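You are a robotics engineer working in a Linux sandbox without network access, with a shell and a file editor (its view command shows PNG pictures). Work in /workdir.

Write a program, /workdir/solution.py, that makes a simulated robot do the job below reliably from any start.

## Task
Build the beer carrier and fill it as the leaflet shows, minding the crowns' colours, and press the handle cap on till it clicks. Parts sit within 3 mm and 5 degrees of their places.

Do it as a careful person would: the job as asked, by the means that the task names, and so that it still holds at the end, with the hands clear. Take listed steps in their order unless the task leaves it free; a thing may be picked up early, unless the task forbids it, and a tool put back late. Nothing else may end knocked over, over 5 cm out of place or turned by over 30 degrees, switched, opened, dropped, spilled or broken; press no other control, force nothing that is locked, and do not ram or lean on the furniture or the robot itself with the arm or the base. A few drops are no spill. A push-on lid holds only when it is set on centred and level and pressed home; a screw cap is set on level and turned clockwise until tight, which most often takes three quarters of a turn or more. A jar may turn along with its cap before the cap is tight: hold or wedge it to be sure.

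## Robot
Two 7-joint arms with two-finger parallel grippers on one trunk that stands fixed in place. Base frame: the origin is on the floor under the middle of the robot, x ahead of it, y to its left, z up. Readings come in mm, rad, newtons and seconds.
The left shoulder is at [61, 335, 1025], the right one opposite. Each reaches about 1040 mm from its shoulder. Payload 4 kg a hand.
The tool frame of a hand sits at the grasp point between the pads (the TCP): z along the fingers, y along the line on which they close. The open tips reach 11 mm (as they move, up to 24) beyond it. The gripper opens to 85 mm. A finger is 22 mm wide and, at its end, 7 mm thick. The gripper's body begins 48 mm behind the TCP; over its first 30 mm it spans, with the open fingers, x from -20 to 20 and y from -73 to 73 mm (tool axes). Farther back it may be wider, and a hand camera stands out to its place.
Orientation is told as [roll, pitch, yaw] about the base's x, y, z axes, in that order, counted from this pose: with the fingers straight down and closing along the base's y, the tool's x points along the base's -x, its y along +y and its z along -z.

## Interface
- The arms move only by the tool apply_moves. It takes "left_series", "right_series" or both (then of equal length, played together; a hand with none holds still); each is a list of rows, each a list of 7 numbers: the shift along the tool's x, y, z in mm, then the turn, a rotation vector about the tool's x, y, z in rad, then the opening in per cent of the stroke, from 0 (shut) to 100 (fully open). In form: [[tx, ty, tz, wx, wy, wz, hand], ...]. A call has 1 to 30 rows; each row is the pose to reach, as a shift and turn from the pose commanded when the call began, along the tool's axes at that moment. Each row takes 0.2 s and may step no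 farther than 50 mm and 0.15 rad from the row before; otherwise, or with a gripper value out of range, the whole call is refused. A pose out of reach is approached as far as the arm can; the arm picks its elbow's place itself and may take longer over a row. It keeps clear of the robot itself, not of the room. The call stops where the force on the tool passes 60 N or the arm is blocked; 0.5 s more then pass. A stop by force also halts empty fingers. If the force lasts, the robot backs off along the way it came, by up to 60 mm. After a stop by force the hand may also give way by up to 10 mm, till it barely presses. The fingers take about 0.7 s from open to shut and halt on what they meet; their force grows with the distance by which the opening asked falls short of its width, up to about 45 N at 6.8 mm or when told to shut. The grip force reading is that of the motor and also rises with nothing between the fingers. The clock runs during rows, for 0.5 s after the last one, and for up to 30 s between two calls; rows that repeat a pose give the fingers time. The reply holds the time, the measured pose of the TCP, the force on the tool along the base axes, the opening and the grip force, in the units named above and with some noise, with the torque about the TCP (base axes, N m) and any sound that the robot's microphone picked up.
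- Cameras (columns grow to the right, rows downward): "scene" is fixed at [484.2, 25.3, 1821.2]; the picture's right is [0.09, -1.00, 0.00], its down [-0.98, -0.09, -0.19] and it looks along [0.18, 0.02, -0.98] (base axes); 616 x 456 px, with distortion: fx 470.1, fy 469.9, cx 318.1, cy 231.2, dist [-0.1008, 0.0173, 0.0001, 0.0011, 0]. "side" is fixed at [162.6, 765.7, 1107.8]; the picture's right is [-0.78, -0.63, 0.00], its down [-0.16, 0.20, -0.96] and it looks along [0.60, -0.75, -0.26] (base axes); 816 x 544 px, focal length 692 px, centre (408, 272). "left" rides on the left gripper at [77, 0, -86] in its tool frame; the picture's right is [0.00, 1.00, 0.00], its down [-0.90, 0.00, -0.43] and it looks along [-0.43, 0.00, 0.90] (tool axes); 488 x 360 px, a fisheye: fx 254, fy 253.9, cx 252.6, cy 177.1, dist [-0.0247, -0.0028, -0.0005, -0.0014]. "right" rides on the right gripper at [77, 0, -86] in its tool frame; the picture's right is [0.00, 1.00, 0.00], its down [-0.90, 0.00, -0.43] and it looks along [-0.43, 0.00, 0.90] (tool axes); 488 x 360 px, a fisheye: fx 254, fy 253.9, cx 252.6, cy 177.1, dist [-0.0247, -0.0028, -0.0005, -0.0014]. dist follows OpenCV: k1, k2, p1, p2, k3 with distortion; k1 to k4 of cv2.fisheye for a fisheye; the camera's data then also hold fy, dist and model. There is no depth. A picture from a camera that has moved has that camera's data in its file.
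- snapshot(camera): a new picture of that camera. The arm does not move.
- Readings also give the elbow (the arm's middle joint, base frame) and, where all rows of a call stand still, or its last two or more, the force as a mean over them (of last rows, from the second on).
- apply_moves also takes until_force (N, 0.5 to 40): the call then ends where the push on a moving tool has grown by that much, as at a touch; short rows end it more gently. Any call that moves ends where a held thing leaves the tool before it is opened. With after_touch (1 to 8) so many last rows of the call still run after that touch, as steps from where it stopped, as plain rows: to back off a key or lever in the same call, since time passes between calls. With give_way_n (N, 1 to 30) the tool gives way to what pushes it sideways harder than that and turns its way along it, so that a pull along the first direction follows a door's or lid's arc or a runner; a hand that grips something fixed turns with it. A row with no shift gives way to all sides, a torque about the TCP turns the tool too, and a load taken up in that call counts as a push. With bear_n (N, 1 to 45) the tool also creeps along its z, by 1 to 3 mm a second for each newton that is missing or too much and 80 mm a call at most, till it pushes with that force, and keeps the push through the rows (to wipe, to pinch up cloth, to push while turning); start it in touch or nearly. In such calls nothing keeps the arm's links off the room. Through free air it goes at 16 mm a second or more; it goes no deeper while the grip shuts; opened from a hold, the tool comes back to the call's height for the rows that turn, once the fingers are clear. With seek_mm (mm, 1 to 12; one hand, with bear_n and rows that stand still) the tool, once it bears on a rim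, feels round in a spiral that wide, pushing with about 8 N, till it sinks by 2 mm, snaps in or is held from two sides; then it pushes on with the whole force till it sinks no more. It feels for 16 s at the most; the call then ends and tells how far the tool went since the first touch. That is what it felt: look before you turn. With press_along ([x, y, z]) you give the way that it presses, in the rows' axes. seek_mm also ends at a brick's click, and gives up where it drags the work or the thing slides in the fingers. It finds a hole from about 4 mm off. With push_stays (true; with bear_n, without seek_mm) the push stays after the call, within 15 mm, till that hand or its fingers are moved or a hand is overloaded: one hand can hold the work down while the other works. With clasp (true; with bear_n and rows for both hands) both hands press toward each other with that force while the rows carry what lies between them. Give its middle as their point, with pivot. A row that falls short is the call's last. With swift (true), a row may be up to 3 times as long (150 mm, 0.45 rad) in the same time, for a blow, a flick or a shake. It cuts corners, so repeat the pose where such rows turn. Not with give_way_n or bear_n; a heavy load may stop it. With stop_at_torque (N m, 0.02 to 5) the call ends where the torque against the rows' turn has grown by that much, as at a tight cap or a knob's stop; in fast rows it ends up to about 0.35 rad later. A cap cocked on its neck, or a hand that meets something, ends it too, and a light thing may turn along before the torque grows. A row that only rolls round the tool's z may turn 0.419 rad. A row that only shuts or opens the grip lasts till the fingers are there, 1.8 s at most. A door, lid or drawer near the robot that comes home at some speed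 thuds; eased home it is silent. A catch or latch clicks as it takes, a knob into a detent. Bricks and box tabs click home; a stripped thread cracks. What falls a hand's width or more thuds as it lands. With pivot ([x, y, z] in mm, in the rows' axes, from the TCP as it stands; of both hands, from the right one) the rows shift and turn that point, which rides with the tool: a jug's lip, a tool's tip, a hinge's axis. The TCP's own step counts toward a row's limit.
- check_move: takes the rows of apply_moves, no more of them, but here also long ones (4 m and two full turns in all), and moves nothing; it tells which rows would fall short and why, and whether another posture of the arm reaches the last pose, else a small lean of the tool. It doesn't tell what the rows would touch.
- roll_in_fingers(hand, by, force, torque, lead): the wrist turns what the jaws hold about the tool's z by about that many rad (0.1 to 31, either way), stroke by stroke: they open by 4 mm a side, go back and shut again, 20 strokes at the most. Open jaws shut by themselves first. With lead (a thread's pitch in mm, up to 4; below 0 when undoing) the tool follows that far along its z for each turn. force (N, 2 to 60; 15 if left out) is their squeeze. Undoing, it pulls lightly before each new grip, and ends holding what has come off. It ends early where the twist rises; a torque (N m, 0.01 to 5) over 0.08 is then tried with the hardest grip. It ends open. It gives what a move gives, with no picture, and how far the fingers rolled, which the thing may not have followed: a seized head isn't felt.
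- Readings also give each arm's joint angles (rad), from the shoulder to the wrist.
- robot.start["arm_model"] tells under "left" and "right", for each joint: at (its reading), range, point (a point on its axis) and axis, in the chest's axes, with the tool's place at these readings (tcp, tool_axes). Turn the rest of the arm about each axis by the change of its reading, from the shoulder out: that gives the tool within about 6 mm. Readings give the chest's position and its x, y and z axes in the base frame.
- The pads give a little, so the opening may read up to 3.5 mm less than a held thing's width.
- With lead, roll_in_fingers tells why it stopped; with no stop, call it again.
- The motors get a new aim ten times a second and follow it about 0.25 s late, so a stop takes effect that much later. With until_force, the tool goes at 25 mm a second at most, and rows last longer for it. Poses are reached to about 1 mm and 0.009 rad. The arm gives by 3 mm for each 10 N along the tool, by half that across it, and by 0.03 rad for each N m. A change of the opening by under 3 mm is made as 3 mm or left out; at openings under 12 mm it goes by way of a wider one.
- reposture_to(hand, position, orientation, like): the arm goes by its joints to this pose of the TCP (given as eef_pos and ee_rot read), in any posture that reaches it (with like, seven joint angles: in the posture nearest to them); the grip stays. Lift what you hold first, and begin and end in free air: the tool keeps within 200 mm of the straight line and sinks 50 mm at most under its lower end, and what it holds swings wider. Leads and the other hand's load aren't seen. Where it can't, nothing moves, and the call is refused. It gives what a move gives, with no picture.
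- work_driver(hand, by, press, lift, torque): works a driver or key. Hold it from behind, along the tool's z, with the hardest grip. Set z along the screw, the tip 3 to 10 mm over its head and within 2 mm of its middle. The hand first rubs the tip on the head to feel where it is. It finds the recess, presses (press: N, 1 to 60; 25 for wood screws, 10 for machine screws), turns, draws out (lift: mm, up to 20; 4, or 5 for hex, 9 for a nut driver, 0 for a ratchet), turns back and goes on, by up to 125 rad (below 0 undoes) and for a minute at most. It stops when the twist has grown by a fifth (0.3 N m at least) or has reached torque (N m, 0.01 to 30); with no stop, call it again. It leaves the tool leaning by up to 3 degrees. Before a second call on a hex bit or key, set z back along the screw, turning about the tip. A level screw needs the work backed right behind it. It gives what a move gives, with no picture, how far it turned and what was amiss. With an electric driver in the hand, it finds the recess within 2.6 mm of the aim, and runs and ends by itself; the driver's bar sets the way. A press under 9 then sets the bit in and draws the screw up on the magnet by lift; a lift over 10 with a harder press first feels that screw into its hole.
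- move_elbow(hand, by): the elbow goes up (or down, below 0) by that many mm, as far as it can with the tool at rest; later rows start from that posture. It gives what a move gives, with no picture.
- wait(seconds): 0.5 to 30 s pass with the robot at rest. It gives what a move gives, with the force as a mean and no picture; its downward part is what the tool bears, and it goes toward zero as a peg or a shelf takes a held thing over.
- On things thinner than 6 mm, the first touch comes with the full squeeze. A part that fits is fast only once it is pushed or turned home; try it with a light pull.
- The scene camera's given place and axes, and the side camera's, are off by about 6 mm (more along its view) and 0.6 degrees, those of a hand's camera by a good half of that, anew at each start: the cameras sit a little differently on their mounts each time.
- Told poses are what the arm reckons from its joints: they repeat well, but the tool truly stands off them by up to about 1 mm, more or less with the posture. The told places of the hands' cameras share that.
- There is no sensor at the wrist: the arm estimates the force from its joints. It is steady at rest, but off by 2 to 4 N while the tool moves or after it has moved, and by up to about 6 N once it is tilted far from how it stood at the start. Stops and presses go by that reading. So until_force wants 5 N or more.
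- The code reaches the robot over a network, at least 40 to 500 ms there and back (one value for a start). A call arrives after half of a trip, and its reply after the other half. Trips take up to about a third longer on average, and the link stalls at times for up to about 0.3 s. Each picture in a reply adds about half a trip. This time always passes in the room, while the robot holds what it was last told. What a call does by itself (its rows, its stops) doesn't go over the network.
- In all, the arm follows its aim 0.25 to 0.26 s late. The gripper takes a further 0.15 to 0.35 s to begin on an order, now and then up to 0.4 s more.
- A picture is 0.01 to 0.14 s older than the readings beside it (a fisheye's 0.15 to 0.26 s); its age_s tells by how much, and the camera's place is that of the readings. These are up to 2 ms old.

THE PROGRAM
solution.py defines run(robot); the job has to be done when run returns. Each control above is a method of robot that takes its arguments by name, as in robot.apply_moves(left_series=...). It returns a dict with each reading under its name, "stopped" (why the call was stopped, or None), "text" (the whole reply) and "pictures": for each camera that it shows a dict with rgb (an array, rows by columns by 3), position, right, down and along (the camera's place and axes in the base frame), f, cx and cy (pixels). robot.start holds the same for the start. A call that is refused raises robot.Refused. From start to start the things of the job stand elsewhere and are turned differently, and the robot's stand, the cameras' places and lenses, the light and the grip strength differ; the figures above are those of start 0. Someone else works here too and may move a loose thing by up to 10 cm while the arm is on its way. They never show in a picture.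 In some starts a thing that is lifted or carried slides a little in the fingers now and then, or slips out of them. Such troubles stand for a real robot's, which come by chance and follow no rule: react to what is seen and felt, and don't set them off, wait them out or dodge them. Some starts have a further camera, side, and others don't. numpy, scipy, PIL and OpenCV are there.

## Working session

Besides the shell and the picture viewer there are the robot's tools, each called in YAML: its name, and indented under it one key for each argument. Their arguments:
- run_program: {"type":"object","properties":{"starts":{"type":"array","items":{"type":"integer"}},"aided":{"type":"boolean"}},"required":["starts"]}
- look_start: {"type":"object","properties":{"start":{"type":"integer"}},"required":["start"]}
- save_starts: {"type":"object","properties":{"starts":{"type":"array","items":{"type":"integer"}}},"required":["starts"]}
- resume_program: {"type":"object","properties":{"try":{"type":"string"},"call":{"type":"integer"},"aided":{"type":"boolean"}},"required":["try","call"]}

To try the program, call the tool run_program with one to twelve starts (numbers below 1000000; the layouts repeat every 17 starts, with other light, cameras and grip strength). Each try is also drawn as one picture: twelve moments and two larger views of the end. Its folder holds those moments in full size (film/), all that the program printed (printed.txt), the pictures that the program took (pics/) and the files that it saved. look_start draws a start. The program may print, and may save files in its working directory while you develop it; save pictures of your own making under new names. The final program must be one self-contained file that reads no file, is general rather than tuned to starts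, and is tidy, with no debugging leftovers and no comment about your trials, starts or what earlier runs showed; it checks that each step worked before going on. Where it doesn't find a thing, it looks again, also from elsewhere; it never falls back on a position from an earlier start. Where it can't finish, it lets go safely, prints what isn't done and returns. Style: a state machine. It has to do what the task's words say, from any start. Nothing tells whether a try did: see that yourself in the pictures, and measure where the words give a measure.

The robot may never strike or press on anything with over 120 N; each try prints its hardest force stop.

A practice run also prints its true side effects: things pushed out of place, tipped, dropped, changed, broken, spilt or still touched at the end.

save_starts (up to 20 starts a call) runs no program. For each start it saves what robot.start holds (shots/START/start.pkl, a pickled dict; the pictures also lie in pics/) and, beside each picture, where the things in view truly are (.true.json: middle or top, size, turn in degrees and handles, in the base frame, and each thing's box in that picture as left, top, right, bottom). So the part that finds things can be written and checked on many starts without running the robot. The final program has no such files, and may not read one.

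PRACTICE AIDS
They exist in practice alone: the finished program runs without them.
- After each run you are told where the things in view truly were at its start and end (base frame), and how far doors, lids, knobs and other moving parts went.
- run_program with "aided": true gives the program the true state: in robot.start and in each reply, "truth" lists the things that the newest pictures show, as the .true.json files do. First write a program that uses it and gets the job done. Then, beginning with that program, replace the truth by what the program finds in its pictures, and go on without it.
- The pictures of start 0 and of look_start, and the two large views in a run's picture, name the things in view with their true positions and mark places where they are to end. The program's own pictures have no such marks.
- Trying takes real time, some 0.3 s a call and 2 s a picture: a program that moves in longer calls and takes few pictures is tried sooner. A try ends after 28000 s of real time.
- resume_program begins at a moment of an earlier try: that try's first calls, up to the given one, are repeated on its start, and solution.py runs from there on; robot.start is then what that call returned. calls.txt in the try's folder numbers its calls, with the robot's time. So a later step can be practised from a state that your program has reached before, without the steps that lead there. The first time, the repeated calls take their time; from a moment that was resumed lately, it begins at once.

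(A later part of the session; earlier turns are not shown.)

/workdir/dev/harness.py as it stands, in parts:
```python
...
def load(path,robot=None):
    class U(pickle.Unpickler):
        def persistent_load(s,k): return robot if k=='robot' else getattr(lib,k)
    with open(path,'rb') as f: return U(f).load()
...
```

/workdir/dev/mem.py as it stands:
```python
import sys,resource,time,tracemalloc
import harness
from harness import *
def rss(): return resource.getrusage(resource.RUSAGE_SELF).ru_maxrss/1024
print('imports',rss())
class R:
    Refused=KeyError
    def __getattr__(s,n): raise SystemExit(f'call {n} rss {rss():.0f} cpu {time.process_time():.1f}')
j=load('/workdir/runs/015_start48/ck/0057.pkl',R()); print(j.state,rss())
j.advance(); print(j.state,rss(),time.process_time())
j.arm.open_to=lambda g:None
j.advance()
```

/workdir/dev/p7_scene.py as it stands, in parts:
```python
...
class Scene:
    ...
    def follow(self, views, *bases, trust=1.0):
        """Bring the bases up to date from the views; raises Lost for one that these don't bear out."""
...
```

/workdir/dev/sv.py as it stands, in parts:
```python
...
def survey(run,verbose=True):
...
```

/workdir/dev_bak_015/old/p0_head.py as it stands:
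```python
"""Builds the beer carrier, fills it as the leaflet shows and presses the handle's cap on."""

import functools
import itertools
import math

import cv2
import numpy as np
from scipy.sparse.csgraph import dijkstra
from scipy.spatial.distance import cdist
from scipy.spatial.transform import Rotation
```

```bash
cd /workdir/dev; sed -i "s/^j.arm.open_to=.*/j.arm.open_to=lambda g:j.rig.reading.update(left_finger_gap=23.7)/" mem.py; OMP_NUM_THREADS=1 python mem.py; cat p4_fitting.py
```

```text
imports 87.578125
State.CHOOSE 87.578125
State.FETCH 88.578125 0.882703819
# ----------------------------------------------------------------------------
# Fitting solids to the edges in pictures
# ----------------------------------------------------------------------------

PROFILE_STEP = 0.5
MOUNT_PLAY = (3.0, 3.0, 6.0, 0.006, 0.006, 0.006)
ARM_PLAY = (1.0, 1.0, 1.0, 0.0015, 0.0015, 0.0015)
LEAD_PLAY = (0.4, 0.4, 0.4, 0.0015, 0.0015, 0.0015)
SECOND_PLAY = (2.0, 2.0, 2.0, 0.003, 0.003, 0.003)
FINE, COARSE = (2.0, 1.2, 0.8), (3.0, 2.0, 1.2, 0.8)


def visible_edges(view, thing, scenery):
    """The thing's edge samples that the view shows, and which of them are on its outline."""
    rows, eye = thing.solid.edges, view.pose[:3, 3]
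    sight = unit(apply(inverse(thing.pose), eye) - rows[:, :3])
    faces = np.c_[(sight * rows[:, 6:9]).sum(1), (sight * rows[:, 9:12]).sum(1)] > 0
    outline = faces[:, 0] != faces[:, 1]
    seen = outline | (faces[:, 0] & (rows[:, 12] > 0))
    rows, outline, sight = rows[seen], outline[seen], sight[seen]
    seen = view.shows(view.project(apply(thing.pose, rows[:, :3])))
    lifted = apply(thing.pose, rows[:, :3] + 0.15 * (rows[:, 6:9] + rows[:, 9:12]) + 0.3 * sight)
    for other in [thing] + [t for t in scenery if t is not thing]:
        if seen.any():
            seen[seen] = ~other.blocks(lifted[seen], eye)
    return rows[seen], outline[seen]


class EdgeMatch:
    """The visible edge samples of one thing in one view, with the picture's contrast across them."""

    def __init__(self, view, thing, scenery):
        self.view, self.thing = view, thing
        rows, outline = visible_edges(view, thing, view.hands + scenery)
        pixels = view.project(apply(thing.pose, rows[:, :3]))
        along = view.project(apply(thing.pose, rows[:, :3] + 0.5 * rows[:, 3:6])) - pixels
        keep = np.linalg.norm(along, axis=1) > 0.06
        along = unit(along)
        normal = np.c_[-along[:, 1], along[:, 0]]
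        keep &= ~self.crowded(pixels, along, normal, outline)
        self.local, self.pixels, self.along, self.normal = rows[keep, :3], pixels[keep], along[keep], normal[keep]
        self.outline, self.count = outline[keep], int(keep.sum())

    @staticmethod
    def crowded(pixels, along, normal, outline):
        """Samples so close beside a parallel edge that the two blur into one."""
        across = np.abs(normal @ pixels.T - (normal * pixels).sum(1)[:, None])
        beside = (np.abs(along @ pixels.T - (along * pixels).sum(1)[:, None]) < 4) & (np.abs(along @ along.T) > 0.95)
        differs = outline[None] != outline[:, None]
        return (beside & (across < 2.5) & (across > 0.6) & (differs | (across > 1.2))).any(1)

    def read_profiles(self, reach):
        """Edges are placed in linear light, where blur does not shift them, and rated as they look."""
        self.steps = np.arange(-reach, reach + 0.01, PROFILE_STEP)
        wide = np.arange(-reach - 1, reach + 1.01, PROFILE_STEP)
        line = self.pixels[:, None] + wide[:, None] * self.normal[:, None]
        light = np.maximum(sum(self.view.light(line + s * self.along[:, None]) for s in (-1.2, 0, 1.2)) / 3, 0)
        colour = 255 * light ** (1 / GAMMA)
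        size, look = (np.linalg.norm(c[:, 4:] - c[:, :-4] + c[:, 3:-1] - c[:, 1:-3], axis=-1) / 3
                      for c in (light, colour))
        look = look * np.sqrt(130 / (colour[:, 2:-2].mean(-1) + 30))
        nearby = cv2.dilate(look.astype(np.float32), np.ones((1, 11), np.uint8))[:, 1:-1]
        before, here, after, look = size[:, :-2], size[:, 1:-1], size[:, 2:], look[:, 1:-1]
        peak = (here >= before) & (here > after) & (look > 3.0) & (look > 0.4 * nearby)
        bend = np.minimum(before - 2 * here + after, -1e-9)
        self.places = self.steps[1:-1] + PROFILE_STEP * np.clip((before - after) / (2 * bend), -0.5, 0.5)
        self.strength = peak * look ** 2 / (look ** 2 + 9.0 ** 2)
        return self

    def slopes(self):
        """Normal offsets at the present poses, and their change with the thing's and the camera's pose."""
        to_camera = inverse(self.view.pose) @ self.thing.pose
        local = apply(to_camera, self.local)
        pixels = self.view.pixels(local)
        moved = self.view.pixels(local[:, None] + 0.05 * np.eye(3))
        by_camera = ((moved - pixels[:, None]) * self.normal[:, None]).sum(-1) / 0.05
        by_thing = by_camera @ to_camera[:3, :3]
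        return (((pixels - self.pixels) * self.normal).sum(1),
                np.c_[by_thing, np.cross(self.local, by_thing)],
                -np.c_[by_camera, np.cross(local, by_camera)])

    def nearest(self, offsets, width):
        """For each sample the miss to the likeliest edge near the offset, and that edge's weight."""
        miss = self.places - offsets[:, None]
        weight = self.strength * np.exp(-0.5 * (miss / width) ** 2)
        best = weight.argmax(1)[:, None]
        return np.take_along_axis(miss, best, 1)[:, 0], np.take_along_axis(weight, best, 1)[:, 0]

    def evidence(self, width):
        """How much each place on the profiles looks like an edge, above that profile's average."""
        span = int(3 * width / PROFILE_STEP)
        padded = np.pad(self.strength, ((0, 0), (span + 1, span + 1))).astype(np.float32)
        spread = np.max([math.exp(-0.5 * ((i - span) * PROFILE_STEP / width) ** 2) * padded[:, i:i + len(self.steps)]
                         for i in range(2 * span + 1)], 0)
        return spread - spread.mean(1, keepdims=True)


def matches_of(views, things, scenery):
    found = [EdgeMatch(view, thing, scenery) for view in views for thing in things]
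    return [match for match in found if match.count >= 4]


def search(views, thing, scenery, spans, keep, width=1.3):
    """The likeliest poses of the thing with its riders on a grid; spans are half ranges at its pivot."""
    spans, frame = np.asarray(spans, float), thing.pose @ thing.pivot
    matches = matches_of(views, thing.family, scenery)
    if not matches:
        return []
    speeds = [m.slopes()[1] @ carried_over(inverse(frame) @ m.thing.pose) * spans for m in matches]
    sizes = np.abs(np.vstack(speeds))
    reach = float(np.clip(np.ceil(np.percentile(sizes.sum(1), 90)) + 3, 5, 60))
    counts = np.ceil(np.percentile(sizes, 90, axis=0) / (1.2 * width))
    while np.prod(2 * counts + 1) > 12000:
        counts, width = np.ceil(counts * 0.8 - 0.2), width / 0.8
    axes = [np.linspace(-1, 1, 2 * int(n) + 1) if n else np.zeros(1) for n in counts]
    grid = np.stack(np.meshgrid(*axes, indexing="ij"), -1).reshape(-1, 6).astype(np.float32)
    score, stride = np.zeros(len(grid), np.float32), math.ceil(len(sizes) / 900)
    for match, speed in zip(matches, speeds):
        table = np.pad(match.read_profiles(reach).evidence(width)[::stride], ((0, 0), (1, 1)))
        index = grid @ (speed[::stride].T / PROFILE_STEP).astype(np.float32) + (reach / PROFILE_STEP + 1.5)
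        score += table[np.arange(len(table)), np.clip(index.astype(np.int32), 0, table.shape[1] - 1)].sum(1)
    score -= 0.03 * score.max() * (grid ** 2).sum(1)
    peaks = []
    while len(peaks) < keep and np.isfinite(score).any():
        peaks.append(grid[score.argmax()] * spans)
        score[(np.abs(grid * spans - peaks[-1]) < np.repeat((2.0, 0.025), 3)).all(1)] = -np.inf
    return [frame @ nudge(peak) @ inverse(thing.pivot) for peak in peaks]


def directions(along):
    """Which of the eight directions of a view's ridges the vectors have."""
    return np.round(np.arctan2(along[:, 1], along[:, 0]) * 8 / np.pi).astype(int) % 8


def unexplained(view, things):
    """The view without the ridges that the things account for."""
    known = np.zeros(view.ridges.shape, np.uint8)
    for match in matches_of([view], things, things):
        columns, rows = np.round(match.pixels).astype(int).T
        known[directions(match.along), rows, columns] = 1
    known = np.array([cv2.dilate(known[i - 1] | known[i] | known[i - 7], np.ones((5, 5))) for i in range(8)])
    rest = copy.copy(view)
    rest.ridges = np.where(known, np.minimum(view.ridges, 0), view.ridges)
    return rest


def outline_scores(view, things, shifts, turns=np.eye(3)[None]):
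    """How well the things' outlines lie on ridges of the view, for each shift and turn about the first thing's centre."""
    points, ahead = [np.zeros((0, 3))], [np.zeros((0, 3))]
    for thing in things:
        rows, outline = visible_edges(view, thing, things)
        points.append(apply(thing.pose, rows[outline, :3]))
        ahead.append(apply(thing.pose, rows[outline, :3] + rows[outline, 3:6]))
    points, ahead, centre = np.vstack(points), np.vstack(ahead), things[0].centre
    stride = max(1, math.ceil(len(points) / 130))
    points, ahead = points[::stride], ahead[::stride]
    bins = directions(view.project(ahead) - view.project(points))
    pixels = view.project((points - centre) @ turns.transpose(0, 2, 1) + (centre + shifts[:, None]))
    inside = view.shows(pixels)
    columns, rows = np.moveaxis(np.round(pixels).astype(int) * inside[..., None], -1, 0)
    return stride * (view.ridges[bins, rows, columns] * inside).sum(1)


def distinct(solid, peaks, keep):
    """Of the poses in peaks (pairs of score and pose), the best ones that give the solid's box different places."""
    places = np.array([place for _, place in sorted(peaks, key=lambda peak: -peak[0])])
    axes = places[:, :3, :3]
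    boxes = np.c_[axes @ solid.centre + places[:, :3, 3], (axes * solid.half @ axes.transpose(0, 2, 1)).reshape(-1, 9)]
    chosen = []
    while len(places) and len(chosen) < keep:
        chosen.append(places[0])
        others = np.abs(boxes - boxes[0]).max(1) > min(11, solid.half.max() / 3)
        places, boxes = places[others], boxes[others]
    return chosen


def sweep(view, thing, stances, corners, step, keep):
    """The likeliest poses of a thing and its riders: each stance is tried all over a level rectangle."""
    peaks = []
    low, high = np.array(corners, float)
    tiles = np.maximum(np.round((high - low) / 130), 1)
    size = (high - low) / tiles
    shifts = np.stack(np.meshgrid(*[np.arange(-s / 2, s / 2, step) for s in size], [0.0]), -1).reshape(-1, 3)
    for tile, stance in itertools.product(itertools.product(*[range(int(n)) for n in tiles]), stances):
        thing.move_to(shift(*(low + (np.array(tile) + 0.5) * size)) @ stance)
        score = outline_scores(view, thing.family, shifts)
        for _ in range(2):
            best = score.argmax()
            peaks.append((score[best], shift(*shifts[best]) @ thing.pose))
            score[np.linalg.norm(shifts - shifts[best], axis=1) < 15] = -np.inf
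    return distinct(thing.solid, peaks, keep)


def polish(views, thing, place, count=1500):
    """Score and pose where the outline suits all views best, near a pose that only the first view gave."""
    chance, yaw = np.random.default_rng(0), 4 / thing.solid.half.max()
    for scale in (1.0, 0.6, 0.35, 0.2):
        thing.move_to(place)
        centre, spread = thing.centre, scale * (np.arange(count) > 0)[:, None]
        depths = chance.normal(0, 15, (count, 1)) * unit(centre - views[0].pose[:3, 3])
        shifts = spread * (chance.normal(0, 3, (count, 3)) + depths)
        turns = Rotation.from_rotvec(spread * chance.normal(0, (0.16, 0.16, yaw), (count, 3))).as_matrix()
        scores = sum(outline_scores(view, [thing], shifts, turns) for view in views)
        best = scores.argmax()
        place = pose(centre + shifts[best], turns[best]) @ shift(*-centre) @ place
    return scores[best], place


class Mount:
    """How a camera sits on its hand, as a change to its told pose."""

    def __init__(self, view, tool):
        self.roots = {side: inverse(view.told) @ tool @ shift(11.0, 47.0 * side, -26.9) for side in (1, -1)}
        self.sightings = []
        self.read_fingers(view)

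    def read_fingers(self, view):
        """Start afresh from the light strips on the open fingers; sightings that no mount explains are left out."""
        sighting = [self.strip_root(view, root, side) for side, root in self.roots.items()]
        if self.explain(sighting) < 18:
            self.sightings.append(sighting)
        self.explain(np.median(self.sightings, 0) if self.sightings else [])

    def explain(self, sighting):
        """Set up and solve the linear equations that a sighting gives for the change; tells how unlikely that is."""
        slopes, misses = [np.diag(1 / np.array(MOUNT_PLAY))], [np.zeros(6)]
        for root, sight in zip(self.roots.values(), map(unit, sighting)):
            across = (np.eye(3) - np.outer(sight, sight)) / 0.1
            slopes.append(across @ np.c_[np.eye(3), np.cross(np.eye(3), root[:3, 3]).T])
            misses.append(across @ root[:3, 3])
        self.slopes, self.misses = np.vstack(slopes), np.hstack(misses)
        change = np.linalg.lstsq(self.slopes, self.misses, rcond=None)[0]
        self.pose = nudge(change)
        return np.sum((self.slopes @ change - self.misses) ** 2)

    @staticmethod
    def strip_root(view, frame, side):
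        """Where a strip seems to begin, in the camera's axes; it should do so at the frame and run along its z."""
        y, z = np.meshgrid(np.arange(-210, 210) / 10, np.arange(-260, 420) / 10)
        points = apply(frame, np.stack([0 * y, side * y, z], -1))
        light = np.maximum(view.light(view.pixels(points)).mean(-1), 0) + 0.002

        def patch(width, length, aside, ahead):
            return np.roll(cv2.blur(light, (width, length)), (-ahead, -aside), (0, 1))

        def rise(profile):
            return np.gradient(cv2.GaussianBlur(profile[None], (0, 0), 3)[0])

        borders = np.maximum(patch(8, 150, 34, 90), patch(8, 150, -34, 90))
        contrast = np.minimum(patch(30, 150, 0, 90) / borders, patch(14, 20, 10, 20) / patch(14, 20, 10, -20))
        row, column = np.unravel_index((contrast * (np.abs(y) < 17) * (np.abs(z) < 22)).argmax(), y.shape)
        across = rise(light[row + 20:row + 170].mean(0))
        column += (across[column - 36:column].argmax() + across[column:column + 36].argmin() - 36) // 2
        along = rise(light[:, column + 4:column + 18].mean(1))
        return points[row - 25 + along[row - 25:row + 25].argmax(), column]


def refine(views, things, scenery, plays, widths, mounts=()):
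    """Least-squares fit to the edges, sought within ever smaller widths (pixels).

    Fitted are the things, each within its play, the views that have a play, and the given mounts."""
    slots = {key: 6 * i + np.arange(6) for i, key in enumerate([*things, *plays, *mounts])}
    slack = {view: offset(view.mounted, view.pose) for view in plays}

    def observe(slopes, miss, weight):
        slopes = {key: slope for key, slope in slopes.items() if key in slots}
        index = np.concatenate([slots[key] for key in slopes])
        matrix = np.hstack(list(slopes.values()))
        normal[np.ix_(index, index)] += (matrix.T * weight) @ matrix
        right[index] += (matrix.T * weight) @ miss

    for width in widths:
        matches = [match.read_profiles(math.ceil(2 * width + 2)) for match in matches_of(views, things, scenery)]
        for _ in range(3):
            normal, right = np.zeros((6 * len(slots),) * 2), np.zeros(6 * len(slots))
            for thing in things:
                observe({thing: carried_over(thing.pivot), thing.anchor: -carried_over(thing.seat @ thing.pivot)},
                        offset(thing.pose @ thing.pivot, thing.expected @ thing.pivot), 1 / np.maximum(thing.play, 1e-4) ** 2)
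            for view, play in plays.items():
                observe({view: np.eye(6)}, -slack[view], 1 / np.square(play))
            for mount in mounts:
                observe({mount: mount.slopes}, mount.misses - mount.slopes @ offset(np.eye(4), mount.pose), 1.0)
            for match in matches:
                offsets, by_thing, by_camera = match.slopes()
                observe({match.thing: by_thing, match.view: by_camera, match.view.mount: by_camera}, *match.nearest(offsets, width))
            step = np.linalg.solve(normal, right)
            for thing in things:
                thing.pose = thing.pose @ nudge(step[slots[thing]])
            for mount in mounts:
                mount.pose = mount.pose @ nudge(step[slots[mount]])
            for view in plays:
                slack[view] += step[slots[view]]
                view.pose = view.mounted @ nudge(slack[view])


def agreement(views, things, scenery):
    """The share of the things' visible outline that lies on edges in the pictures, and its length."""
    weights = [m.read_profiles(4).nearest(np.zeros(m.count), 0.9)[1][m.outline] for m in matches_of(views, things, scenery)]
    weights = np.concatenate(weights + [np.zeros(0)])
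    return (float(np.mean(weights > 0.25)) if len(weights) else 0.0), len(weights)


def support(views, things, scenery):
    """How many of the things' edge samples lie on edges in the pictures, less a share of those that don't."""
    return sum(m.read_profiles(4).nearest(np.zeros(m.count), 0.7)[1].sum() - 0.4 * m.count
               for m in matches_of(views, things, scenery))call reposture_to rss 89 cpu 1.1
```

```bash
cd /workdir/dev; cat p1_geometry.py | sed -n 85,160p; cat sv.py rv.py | head -50; cat p0_head.py
```

```text
class View:
    """A picture and the camera that took it."""

    def __init__(self, picture, mount=None):
        axes = np.array([picture["right"], picture["down"], picture["along"]], float).T
        self.told = pose(picture["position"], Rotation.from_matrix(axes).as_matrix())
        self.mount = mount
        self.pose = self.mounted
        self.focal = np.array([picture["f"], picture.get("fy", picture["f"])], float)
        self.centre = np.array([picture["cx"], picture["cy"]], float)
        self.fisheye = picture.get("model") == "fisheye"
        self.dist = np.r_[np.asarray(picture.get("dist", []), float), np.zeros(5)][:5]
        self.image = np.asarray(picture["rgb"], np.float32)
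        self.linear = (self.image / 255) ** GAMMA
        self.hands = []

    @property
    def mounted(self):
        return self.told if self.mount is None else self.told @ self.mount.pose

    def pixels(self, local):
        """Pixels of points given in the camera's own axes."""
        k = self.dist
        if self.fisheye:
            r = np.hypot(local[..., 0], local[..., 1]) + 1e-9
            a = np.minimum(np.arctan2(r, local[..., 2]), 1.45)
            a2 = a * a
            bent = a * (1 + a2 * (k[0] + a2 * (k[1] + a2 * (k[2] + a2 * k[3]))))
            flat = local[..., :2] * (bent / r)[..., None]
        else:
            depth = np.maximum(local[..., 2], 1.0)
            x, y = np.clip(local[..., 0] / depth, -1.5, 1.5), np.clip(local[..., 1] / depth, -1.5, 1.5)
            r2 = x * x + y * y
            gain = 1 + r2 * (k[0] + r2 * (k[1] + r2 * k[4]))
            flat = np.stack([x * gain + 2 * k[2] * x * y + k[3] * (r2 + 2 * x * x),
                             y * gain + 2 * k[3] * x * y + k[2] * (r2 + 2 * y * y)], -1)
        return flat * self.focal + self.centre

    def project(self, points):
        return self.pixels(apply(inverse(self.pose), points))

    def ridges(self):
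        """For each of eight directions, how much each pixel looks like lying near an edge that runs so."""
        soft = cv2.GaussianBlur(self.image, (0, 0), 1.0)
        gain = np.sqrt(130 / (soft.mean(-1) + 30)) / 8
        across, down = cv2.Sobel(soft, cv2.CV_32F, 1, 0), cv2.Sobel(soft, cv2.CV_32F, 0, 1)
        sizes = [gain * np.linalg.norm(down * math.cos(a) - across * math.sin(a), axis=-1)
                 for a in np.arange(8) * math.pi / 8]
        maps = []
        for i, size in enumerate(sizes):
            clean = np.maximum(size - sizes[i - 4], 0)
            near = cv2.GaussianBlur(cv2.dilate(clean ** 2 / (clean ** 2 + 7.0 ** 2), np.ones((3, 3))), (0, 0), 1.5)
            maps.append(near - 0.6 * cv2.GaussianBlur(near, (0, 0), 10))
        return np.array(maps)

    def shows(self, pixels, margin=3.0):
        height, width = self.image.shape[:2]
        inside = ((pixels >= margin) & (pixels <= np.array([width, height]) - 1 - margin)).all(-1)
        if self.fisheye:
            inside &= np.linalg.norm((pixels - self.centre) / self.focal, axis=-1) < 1.02
        return inside

    def light(self, pixels):
        """The picture in linear light, sampled at a two-dimensional array of pixels."""
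        grid = pixels.astype(np.float32)
        return cv2.remap(self.linear, grid[..., 0], grid[..., 1], cv2.INTER_CUBIC, borderMode=cv2.BORDER_REPLICATE)

    def colours(self, pixels):
        return 255 * np.maximum(self.light(pixels), 0) ** (1 / GAMMA)
"""Replay the survey of a run from its pictures."""
import sys,glob
from harness import *
def survey(run,verbose=True):
    d=f'/workdir/runs/{run}'
    job=load(d+'/ck/0000.pkl'); pics=[f for f in sorted(glob.glob(d+'/pics/*.png')) if not os.path.basename(f).startswith('000')][:2]
    def overview(arm):
        f=next(f for f in pics if arm.name in os.path.basename(f)); j=json.load(open(f[:-4]+'.json')); j['rgb']=cv2.imread(f)[...,::-1].copy()
        v=View(j,arm.mount); M=pose([77,0,-86],Rotation.from_matrix(np.array([[0,1,0],[-.9023,0,-.431],[-.431,0,.9023]]).T).as_matrix())
        v.hands=[Thing(arm.name,gripper_solid(85),v.told@inverse(M))]; views.append(v); return v
    views=[]; job.overview=overview
    if verbose:
        def spy(name):
            f=getattr(Scene,name)
            def g(sc,*a,**k):
                r=f(sc,*a,**k)
                if name!='settle' or depth[0]==0: print(name,[f'{b.name} {b.pose[:3,3]} {heading(b.pose):.1f} '+'/'.join('%.2f'%sc.match([v],b.family) for v in views) for b in sc.bases],[fmt(offset(np.eye(4),x.mount.pose)) for x in job.rig.arms])
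                return r
            return g
        depth=[1]
        for n in('find','calibrate'): setattr(Scene,n,spy(n))
    job.survey(); return job,views
if __name__=='__main__':
    job,views=survey(sys.argv[1]); sc=job.scene
    sheet([draw(v,sc.things,sc.things,2) for v in views],'/workdir/v/a.png',2)
"""python rv.py run tag...: redo a search for a dropped part and draw crops round the truth or the result"""
from harness import *
import glob
ims=[]
for a in sys.argv[1:]:
    run,tag=a.split(':'); f=glob.glob(f'/workdir/runs/{run}/fit/R{int(tag):04d}_*.pkl')[0]
    sc,views,part,corners=load(f); last=apply(part.last_seen,part.solid.centre); t=time.process_time()
    r=sc.retrieve(views,part,corners); print(a,part.name,r,part.centre,show(part.pose),'%.2f/%d'%agreement(views,[part],sc.things),f'cpu {time.process_time()-t:.0f}')
    c=part.centre if r else last*(1,1,0)+(0,0,765)
    for v in views:
        R=max(45,1.3*np.linalg.norm(part.solid.half)*254/np.linalg.norm(c-v.pose[:3,3])); s=min(200/R,5)
        im=np.pad(draw(v,[part],sc.things,s),((500,500),(500,500),(0,0))); x,y=(v.project(c)*s+500).astype(int)
        ims.append(im[y-200:y+200,x-200:x+200])
sheet(ims,'/workdir/v/a.png',3)
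"""Builds the beer carrier, fills it as the leaflet shows and presses the handle's cap on."""

import collections
import contextlib
import copy
import enum
import functools
import itertools
import math

import cv2
import numpy as np
from scipy.sparse.csgraph import dijkstra
from scipy.spatial.distance import cdist
from scipy.spatial.transform import Rotation
```

```bash
cd /workdir/dev; cat > mem.py <<'E'
import sys,resource,time,tracemalloc,glob
import harness,lib
from harness import *
def rss(): return resource.getrusage(resource.RUSAGE_SELF).ru_maxrss/1024
peaks={}
def wrap_(owner,name):
    f=getattr(owner,name)
    def g(*a,**k):
        base=tracemalloc.get_traced_memory()[0]; tracemalloc.reset_peak()
        r=f(*a,**k); p=(tracemalloc.get_traced_memory()[1]-base)/1e6
        peaks[name]=max(peaks.get(name,0),round(p)); return r
    setattr(owner,name,staticmethod(g) if name in('crowded','strip_root') else g)
for o,n in((lib,'search'),(EdgeMatch,'crowded'),(EdgeMatch,'read_profiles'),(lib,'outline_scores'),(Outline,'distance'),(Outline,'meets'),(Turned,'meets'),(Mount,'strip_root'),(lib,'distinct'),(Arm,'apart'),(lib,'polish')): wrap_(o,n)
tracemalloc.start()
import sv; sv.survey('015_start39',False); print('survey',peaks,rss(),time.process_time()); peaks.clear()
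for f in sorted(glob.glob('/workdir/runs/015_start32/fit/0*.pkl'))[5::9]:
    sc,views,bases,k=load(f)
    try: sc.follow(views,*bases,**k)
    except Lost: pass
print('fits',peaks,rss(),time.process_time()); peaks.clear()
E
OMP_NUM_THREADS=1 python mem.py
```

```text
survey {'strip_root': 34, 'distance': 1, 'meets': 2, 'outline_scores': 28, 'distinct': 0, 'crowded': 5, 'read_profiles': 2, 'search': 2} 164.10546875 22.882377669
fits {'meets': 2, 'crowded': 3, 'read_profiles': 3, 'search': 38} 184.38671875 50.647973298
```

```bash
cd /workdir/runs; grep -nE "^==|PRINT|RETRIEVE|plan |placed|  err|FIT|short" 015_start32/log.txt | cut -c1-200 | awk '/near side rail/{f=1} f' | grep -vE "bottle|== (release|check|choose|lower)" | head -120
```

```text
400:  plan near side rail left part 3 grip [1] margin 2.5 cost 1.0
401:== fetch @311 t836 near side rail
404:  FIT 0315_43 rack moved [0.2 -0.4 -0.0 | -0.0 0.0 0.1] 0.98/440 ; side rail moved [0.8 -0.4 -0.5 | -0.2 0.1 -0.0] 0.98/134 cpu 0.2
405:  err side rail [0.5 1.6 0.2]
409:== carry @318 t857 near side rail
415:== align @323 t880 near side rail
420:  FIT 0330_44 floor moved [0.4 -0.2 -0.3 | -0.0 0.0 -0.1] 0.95/342 0.98/217 ; side rail moved [-0.7 1.0 7.2 | 0.2 0.9 0.4] 1.00/65 0.94/218 cpu 1.0
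421:  err floor [ 1.   0.8 -0.3] ; side rail [1.3 0.6 0.3]
425:  short [ 0.43 -0.2  -0.31]
430:  FIT 0337_45 floor moved [-0.7 0.1 0.7 | 0.1 0.0 0.2] 0.96/329 0.95/317 ; side rail moved [-0.1 -0.0 0.2 | -0.2 0.1 0.1] 0.92/156 0.88/152 cpu 0.8
431:  err floor [ 1.7  0.7 -1. ] ; side rail [ 1.1  0.7 -0.5]
432:  placed near side rail [0.0 -0.7 -0.6 | -0.2 0.2 -0.1] floor [615.33  19.31 741.  ] rpy [0.02 0.03 0.14]
434:  plan right cross divider left part 5 grip [4] margin 2.5 cost 1.5
435:== fetch @337 t914 right cross divider
439:  FIT 0342_46 rack moved [0.5 -0.2 -0.4 | 0.0 -0.0 -0.0] 0.99/347 ; cross divider moved [0.7 -0.2 -0.1 | -0.0 0.0 0.1] 1.00/101 cpu 0.2
440:  err cross divider [0.1 1.1 0. ]
444:== carry @345 t939 right cross divider
450:== align @350 t962 right cross divider
454:  FIT 0356_47 floor moved [0.8 -0.8 -0.5 | -0.0 -0.0 -0.1] 0.94/520 0.91/461 ; cross divider moved [0.2 0.9 -0.5 | 0.2 -0.4 0.3] 0.97/70 0.83/63 cpu 3.4
455:  err cross divider [ 0.5  0.9 -0.6] ; floor [ 0.8  1.5 -0.5]
459:  short [-0.19 -0.33  0.31]
464:  FIT 0363_48 floor moved [-0.2 -0.6 -0.2 | 0.0 -0.0 0.0] 0.93/500 0.94/489 ; cross divider moved [-0.5 -0.6 -0.5 | 0.3 0.2 -0.1] 0.98/138 0.95/42 cpu 0.8
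465:  err cross divider [ 1.2  1.4 -0. ] ; floor [ 1.   2.2 -0.3]
466:  placed right cross divider [-0.3 0.0 -0.3 | 0.3 0.2 -0.1] floor [615.99  17.85 740.32] rpy [ 0.01 -0.02  0.08]
468:  plan left cross divider left part 6 grip [1] margin 0.5 cost 1.4
469:== fetch @363 t995 left cross divider
476:  FIT 0371_49 rack moved [0.0 0.3 0.1 | -0.0 0.0 0.2] 0.99/306 ; cross divider moved [-0.0 -0.1 0.3 | -0.1 0.1 0.2] 1.00/103 cpu 0.1
477:  err cross divider [ 0.9  1.1 -0.1]
481:PRINT fetch: the cross divider slipped out of the left hand
482:== retrieve @374 t1046 left cross divider
491:  FIT 0388_50 floor moved [-0.4 0.2 0.1 | -0.0 -0.0 -0.1] 0.95/686 0.92/442 0.94/492 cpu 1.7
492:  err floor [ 1.4  1.  -0.5]
494:  FIT 0388_51 rack moved [0.6 -0.7 -0.4 | 0.0 -0.0 -0.1] 0.96/265 0.98/133 0.95/219 cpu 0.3
495:  FIT 0388_52 mat moved [-1.3 -0.9 0.4 | 0.0 0.0 -0.1] 1.00/88 0.93/14 0.97/32 cpu 0.4
497:  RETRIEVE R0388_53 cross divider True [681.21 192.68 765.55] rpy [  88.84    0.17 -178.08] centre [680.21 222.66 766.15] 0.95/276 cpu 78.3
498:  err cross divider [-0.2  1.3 -0.2]
503:  plan left cross divider, held out left part 6 grip [19] margin -4.0 cost 4.3
504:== fetch @388 t1084 left cross divider, held out
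508:  FIT 0393_54 cross divider moved [-1.6 -0.3 -0.3 | -0.0 -0.0 -0.2] 1.00/119 cpu 0.0
509:  err cross divider [1.4 1.7 0.2]
512:PRINT fetch: the fingers met something on their way in
515:  plan left cross divider, held out left part 6 grip [19] margin -4.0 cost 4.1
516:== fetch @395 t1133 left cross divider, held out
518:  FIT 0398_55 cross divider moved [0.1 0.0 -0.1 | -0.0 0.0 0.0] 0.97/118 cpu 0.0
519:  err cross divider [1.3 1.6 0.3]
522:PRINT fetch: the cross divider can't be gripped
523:== retrieve @400 t1171 left cross divider, held out
532:  FIT 0414_56 floor moved [-0.5 0.0 0.6 | 0.0 -0.0 0.0] 0.96/635 0.93/365 0.94/486 cpu 1.1
533:  err floor [ 1.9  0.8 -0.7]
535:  FIT 0414_57 rack moved [-0.2 -0.3 -0.2 | 0.0 0.0 -0.0] 0.96/264 0.98/129 0.95/246 cpu 0.3
536:  FIT 0414_58 mat moved [0.1 -0.8 -0.0 | 0.0 -0.0 0.2] 1.00/69 1.00/4 1.00/28 cpu 0.4
538:  RETRIEVE R0414_59 cross divider True [680.82 192.69 766.33] rpy [  90.83    0.17 -178.07] centre [679.82 222.67 765.9 ] 1.00/258 cpu 78.7
539:  err cross divider [0.2 1.3 0.1]
543:  plan left cross divider, held out right part 6 grip [87] margin -4.0 cost 6.3
544:== fetch @414 t1202 left cross divider, held out
549:  FIT 0420_60 cross divider moved [2.3 0.3 0.4 | 0.1 -0.0 -0.0] 0.82/160 cpu 0.2
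550:  err cross divider [-2.1  1.  -0.3]
554:== measure @423 t1265 left cross divider, held out
556:  FIT 0427_61 cross divider moved [0.3 0.7 -0.6 | 0.4 -0.2 -0.0] 0.89/130 0.84/109 cpu 1.6
557:  err cross divider [-1.1  0.4 -1. ]
561:== carry @427 t1269 left cross divider, held out
569:  plan left cross divider left part 6 grip [4] margin 2.5 cost 1.7
570:== fetch @433 t1312 left cross divider
577:  FIT 0441_62 cross divider moved [-0.4 -5.2 -1.2 | 0.2 -0.2 -0.4] 0.98/99 cpu 0.0
578:  err cross divider [ 4.9 -2.1 -1. ]
584:== carry @445 t1363 left cross divider
587:== align @447 t1375 left cross divider
592:  FIT 0454_63 floor moved [0.7 -0.3 0.2 | -0.1 0.0 0.0] 0.93/591 0.93/588 ; cross divider moved [-3.3 0.7 4.1 | 0.3 0.6 0.2] 0.95/65 0.92/104 cpu 4.1
593:  err cross divider [ 0.9  1.1 -0.5] ; floor [ 1.2  1.  -0.5]
598:  short [ 0.38 -0.63  0.09]
603:  FIT 0461_64 floor moved [0.1 -1.3 -0.2 | 0.2 0.0 0.1] 0.89/582 0.93/532 ; cross divider moved [0.0 -1.5 0.1 | -0.3 0.5 -0.0] 0.97/128 0.94/64 cpu 2.7
604:  err cross divider [ 0.9  1.1 -0.5] ; floor [ 1.1  2.4 -0.2]
605:  placed left cross divider [-0.1 -0.1 0.2 | -0.5 0.5 -0.1] floor [615.93  16.64 740.23] rpy [0.04 0.   0.1 ]
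607:  plan long divider left part 4 grip [1] margin 2.5 cost 0.8
608:== fetch @461 t1426 long divider
612:  FIT 0466_65 rack moved [-0.5 -0.5 -0.0 | 0.1 0.0 -0.0] 0.90/166 ; long divider moved [-0.9 -0.6 -0.2 | -0.2 0.0 -0.4] 0.85/100 cpu 0.4
613:  err long divider [28.6  1.7  0.3]
618:== carry @469 t1466 long divider
624:== align @474 t1486 long divider
635:  FIT 0487_66 floor moved [-4.0 -14.7 0.6 | 0.1 -0.0 3.2] 0.89/562 0.91/393 ; long divider moved [17.5 1.1 12.3 | 0.3 0.3 0.3] 1.00/48 0.57/150 cpu 3.7
636:  err floor [ 2.   2.1 -0.8] ; long divider [ 3.2 -6.4  0.1]
640:  FIT 0492_67 floor moved [0.3 1.0 -0.5 | -0.1 -0.0 -0.2] 0.90/560 0.93/590 ; long divider moved [6.9 0.4 1.0 | 0.1 -0.1 0.0] 0.96/50 0.92/98 cpu 3.8
641:  err floor [ 1.8  1.1 -0.3] ; long divider [ 0.7  1.2 -0.1]
647:  short [ 0.25 -0.39 22.17]
652:  FIT 0500_68 floor moved [0.1 0.3 0.1 | -0.1 0.0 0.0] 0.92/571 0.94/588 ; long divider moved [0.9 -0.2 -0.1 | 0.5 0.1 0.0] 1.00/100 0.81/83 cpu 1.1
653:  err floor [ 1.7  0.8 -0.5] ; long divider [ 1.4  0.2 -0.2]
654:  placed long divider [0.5 -0.0 -0.3 | 0.5 0.0 -0.0] floor [612.35   3.19 740.47] rpy [-0.01 -0.03  3.13]
690:  short [0.71 0.69 1.86]
724:  short [ 0.31 -0.02  2.08]
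758:  short [0.54 0.69 1.92]
785:  err floor [-0.8 -0.9 -0.8]
790:  err floor [-1.  -1.3 -2. ]
796:  short [ 0.79 -0.06  2.22]
802:  err floor [-1.2 -0.8 -1.8]
822:  err floor [-0.8  0.1 -1.6]
826:  err floor [-1.4 -0.4 -1.4]
831:  short [1.07 0.2  1.53]
837:  err floor [-1.4 -0.3 -0.9]
868:  short [0.84 0.16 1.92]
878:  plan handle left part 17 grip [0] margin -4.0 cost 2.1
879:== fetch @670 t2070 handle
886:  FIT 0678_93 mat moved [-2.7 0.6 -1.5 | -0.0 -0.1 -0.1] 0.91/181 ; handle moved [-0.9 -0.7 -3.8 | 0.1 0.1 -0.0] 0.85/100 cpu 0.5
890:== carry @681 t2115 handle
895:== align @685 t2132 handle
900:  FIT 0694_94 floor moved [-0.9 0.7 -0.5 | 0.1 0.0 0.3] 0.00/0 0.95/867 0.91/951 ; handle moved [0.2 0.9 -1.6 | -0.1 0.5 0.2] 0.97/68 0.96/146 0.55/143 cpu 5.4
901:  err floor [-0.9  0.9 -0.8]
903:== thread @695 t2165 handle
905:  short [  0.3  220.5    0.41]
906:PRINT thread: the handle does not go through
907:== back_out @696 t2168 handle
909:== carry @697 t2170 handle
912:== align @699 t2176 handle
916:  FIT 0707_95 floor moved [0.4 0.3 0.1 | -0.0 -0.0 -0.0] 0.00/0 0.92/956 0.90/1054 ; handle moved [-0.5 0.0 0.6 | -0.0 -0.1 0.1] 0.99/71 0.91/155 0.54/144 cpu 8.5
917:  err floor [-1.3  0.6 -0.9]
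919:== thread @708 t2212 handle
921:  short [  0.17 220.71   0.64]
922:PRINT thread: the handle does not go through
923:== back_out @709 t2215 handle
925:== carry @710 t2217 handle
928:== align @712 t2225 handle
```

```bash
cd /workdir/runs; sed -n '878,1060p' 015_start32/log.txt | grep -vE "TRUTH|repos|== (back|carry|align)" | cut -c1-190 | head -48; cd ../dev; cat fc.py; OMP_NUM_THREADS=1 python fc.py 015_start32 694
```

```text
  plan handle left part 17 grip [0] margin -4.0 cost 2.1
== fetch @670 t2070 handle
  #671 apply l t2084 [477.9 132.7 905.8] F [0.0, 0.0, -0.5] M [0.18, 0.11, 0.31] gap 44.5 rows 2 [0. 0. 0.]  
  FIT 0678_93 mat moved [-2.7 0.6 -1.5 | -0.0 -0.1 -0.1] 0.91/181 ; handle moved [-0.9 -0.7 -3.8 | 0.1 0.1 -0.0] 0.85/100 cpu 0.5
  #679 apply l t2110 [ 584.4 -153.   780.1] F [0.3, 1.7, 4.2] M [0.06, 0.62, 0.19] gap 44.8 rows 10 [-0.9  2.1 53.2] {'until_force': 12} 
  #680 apply l t2112 [ 585.1 -152.5  778.5] F [3.1, -1.5, 2.7] M [0.19, 0.5, 0.32] gap 29.5 rows 2 [0. 0. 0.]  
  #681 apply l t2115 [ 584.8 -152.7  822.8] F [2.6, 0.7, 0.0] M [0.1, 0.45, 0.15] gap 29.5 rows 6 [ -0.  -18.3 -41.1] {'until_force': 30} 
  #686 apply r t2134 [ 370.1 -429.7 1099.5] F [0.7, -1.1, 0.8] M [0.24, -0.02, 0.0] gap 85.2 rows 2 [0. 0. 0.]  
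  FIT 0694_94 floor moved [-0.9 0.7 -0.5 | 0.1 0.0 0.3] 0.00/0 0.95/867 0.91/951 ; handle moved [0.2 0.9 -1.6 | -0.1 0.5 0.2] 0.97/68 0.96/146 0.55/143 cpu 5.4
  err floor [-0.9  0.9 -0.8]
  #695 apply l t2165 [594.8 365.3 971.9] F [1.6, 1.5, -0.5] M [-0.03, 0.28, 0.33] gap 29.5 rows 1 [-0.5  1.6  1.5] {'until_force': 10} 
== thread @695 t2165 handle
  #696 apply l t2168 [596.4 342.8 972.1] F [0.5, 3.9, -1.2] M [0.19, 0.21, 0.24] gap 29.5 rows 30 [118.2   0.4  -0.7] {'until_force': 9} STOP stopped in row 10 (left hand): the force on the 
  short [  0.3  220.5    0.41]
PRINT thread: the handle does not go through
  #697 apply l t2170 [594.7 363.  971.4] F [2.8, 1.0, -1.2] M [0.08, 0.43, 0.3] gap 29.5 rows 5 [-22.6  -0.1   0.1] {'until_force': 25} 
  FIT 0707_95 floor moved [0.4 0.3 0.1 | -0.0 -0.0 -0.0] 0.00/0 0.92/956 0.90/1054 ; handle moved [-0.5 0.0 0.6 | -0.0 -0.1 0.1] 0.99/71 0.91/155 0.54/144 cpu 8.5
  err floor [-1.3  0.6 -0.9]
  #708 apply l t2212 [595.2 364.8 972.6] F [0.4, 0.2, 0.2] M [0.2, 0.07, 0.17] gap 29.5 rows 1 [ 0.2 -0.7 -0.7] {'until_force': 10} 
== thread @708 t2212 handle
  #709 apply l t2215 [597.  342.8 973. ] F [2.0, 4.5, -0.9] M [0.04, 0.28, 0.22] gap 29.5 rows 30 [118.2   0.6  -0.5] {'until_force': 9} STOP stopped in row 10 (left hand): the force on the 
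  short [  0.17 220.71   0.64]
PRINT thread: the handle does not go through
  #710 apply l t2217 [595.2 362.6 971.9] F [1.6, 1.2, -1.7] M [0.01, 0.24, 0.21] gap 29.5 rows 5 [-22.4  -0.1   0.1] {'until_force': 25} 
  FIT 0720_96 floor moved [-0.0 -1.4 -0.5 | -0.0 -0.0 -0.2] 0.00/0 0.90/749 0.87/906 ; handle moved [-0.2 0.5 0.8 | -0.1 0.4 -0.2] 0.95/65 0.67/141 0.50/119 cpu 8.2
  err floor [-1.3  2.  -0.4]
  #721 apply l t2257 [597.8 363.3 972.3] F [1.1, 0.2, -0.3] M [0.02, 0.23, 0.24] gap 29.5 rows 1 [ 1.5 -1.9 -0.1] {'until_force': 10} 
== thread @721 t2257 handle
  #722 apply l t2260 [598.9 343.  973. ] F [0.1, 4.1, -0.5] M [-0.09, 0.18, 0.3] gap 29.5 rows 30 [118.2   0.1  -1.2] {'until_force': 9} STOP stopped in row 9 (left hand): the force on the t
  short [  0.24 222.23   0.58]
PRINT thread: the handle does not go through
  #723 apply l t2262 [597.3 361.5 972.4] F [2.1, 2.2, 0.5] M [-0.21, 0.44, 0.24] gap 29.5 rows 5 [-20.8  -0.    0.2] {'until_force': 25} 
  FIT 0733_97 floor moved [0.3 0.0 -0.1 | 0.0 0.0 0.1] 0.00/0 0.93/878 0.90/952 ; handle moved [1.1 -0.6 -1.5 | 0.1 -1.3 0.2] 0.96/71 0.89/142 0.60/143 cpu 7.2
  err floor [-1.6  2.  -0.3]
  #734 apply l t2301 [595.9 364.5 971.1] F [-0.1, 0.4, -1.3] M [0.02, 0.17, 0.24] gap 29.5 rows 1 [-1.   1.   1.5] {'until_force': 10} 
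== thread @734 t2301 handle
  #735 apply l t2304 [598.1 342.8 972. ] F [3.1, 6.7, -1.2] M [-0.38, 0.59, 0.15] gap 29.5 rows 30 [118.2   0.6   1.4] {'until_force': 9} STOP stopped in row 9 (left hand): the force on the 
  short [  0.38 221.12   1.02]
PRINT thread: the handle does not go through
  #736 apply l t2306 [596.9 362.1 971.4] F [0.4, 0.5, -0.8] M [0.06, 0.05, 0.16] gap 29.5 rows 5 [-21.9  -0.1  -0.3] {'until_force': 25} 
  FIT 0746_98 floor moved [0.4 0.9 0.4 | 0.0 0.0 0.1] 0.00/0 0.92/971 0.91/1057 ; handle moved [-0.4 0.1 -0.0 | -0.1 0.0 0.1] 0.97/70 0.89/153 0.52/142 cpu 8.3
  err floor [-2.   1.  -0.7]
  #747 apply l t2345 [596.6 365.3 971.9] F [2.5, 1.2, 2.0] M [-0.16, 0.42, 0.18] gap 29.5 rows 1 [-0.3 -0.1 -0.6] {'until_force': 10} 
== thread @747 t2345 handle
  #748 apply l t2348 [597.6 342.8 972.4] F [1.6, 5.2, -0.2] M [-0.08, 0.44, 0.15] gap 29.5 rows 30 [118.2   0.8   1.4] {'until_force': 9} STOP stopped in row 10 (left hand): the force on the
  short [ -0.28 220.79   0.83]
PRINT thread: the handle does not go through
  #749 apply l t2350 [596.9 363.2 971.9] F [2.8, 0.4, -1.2] M [0.04, 0.49, 0.15] gap 29.5 rows 5 [-22.3  -0.1  -0.3] {'until_force': 25} 
"""python3 fc.py run tag... : redo the fit and draw crops round the held part"""
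import sys,glob
from harness import *
ims=[]
for tag in sys.argv[2:]:
    f=sorted(glob.glob(f'/workdir/runs/{sys.argv[1]}*/fit/{int(tag):04d}_*.pkl'))[0]
    sc,views,bases,k=load(f); before=[b.pose for b in bases]; sc.calibrated=True
    try: sc.follow(views,*bases,**k)
    except Trouble as e: print(tag,e)
    print(tag,' ; '.join(f'{b.name} {fmt(offset(p@b.pivot,b.pose@b.pivot))} '+' '.join('%.2f/%d'%agreement([v],b.family,sc.things) for v in views) for b,p in zip(bases,before)))
    b=bases[-1]
    for v in views:
        px=v.project(apply(b.pose,b.solid.skin[:,:3])); px=px[v.shows(px)]
        if not len(px): continue
        c=(px.min(0)+px.max(0))/2; r=max((px.max(0)-px.min(0)).max()/2+25,55); s=min(480/(2*r),5)
        im=np.pad(draw(v,[t for b_ in bases for t in b_.family],sc.things,s),((500,500),(500,500),(0,0))); x,y=(c*s+500).astype(int)
        im=im[y-240:y+240,x-240:x+240].copy(); cv2.putText(im,f'{tag} {"LR"[views.index(v)%2]}',(5,18),0,.6,(0,255,255),2); ims.append(im)
sheet(ims,'/workdir/v/a.png',4)
694 floor [-0.9 0.7 -0.5 | 0.1 0.0 0.3] 0.00/0 0.95/867 0.91/951 ; handle [0.2 0.9 -1.6 | -0.1 0.5 0.2] 0.97/68 0.96/146 0.55/143
```

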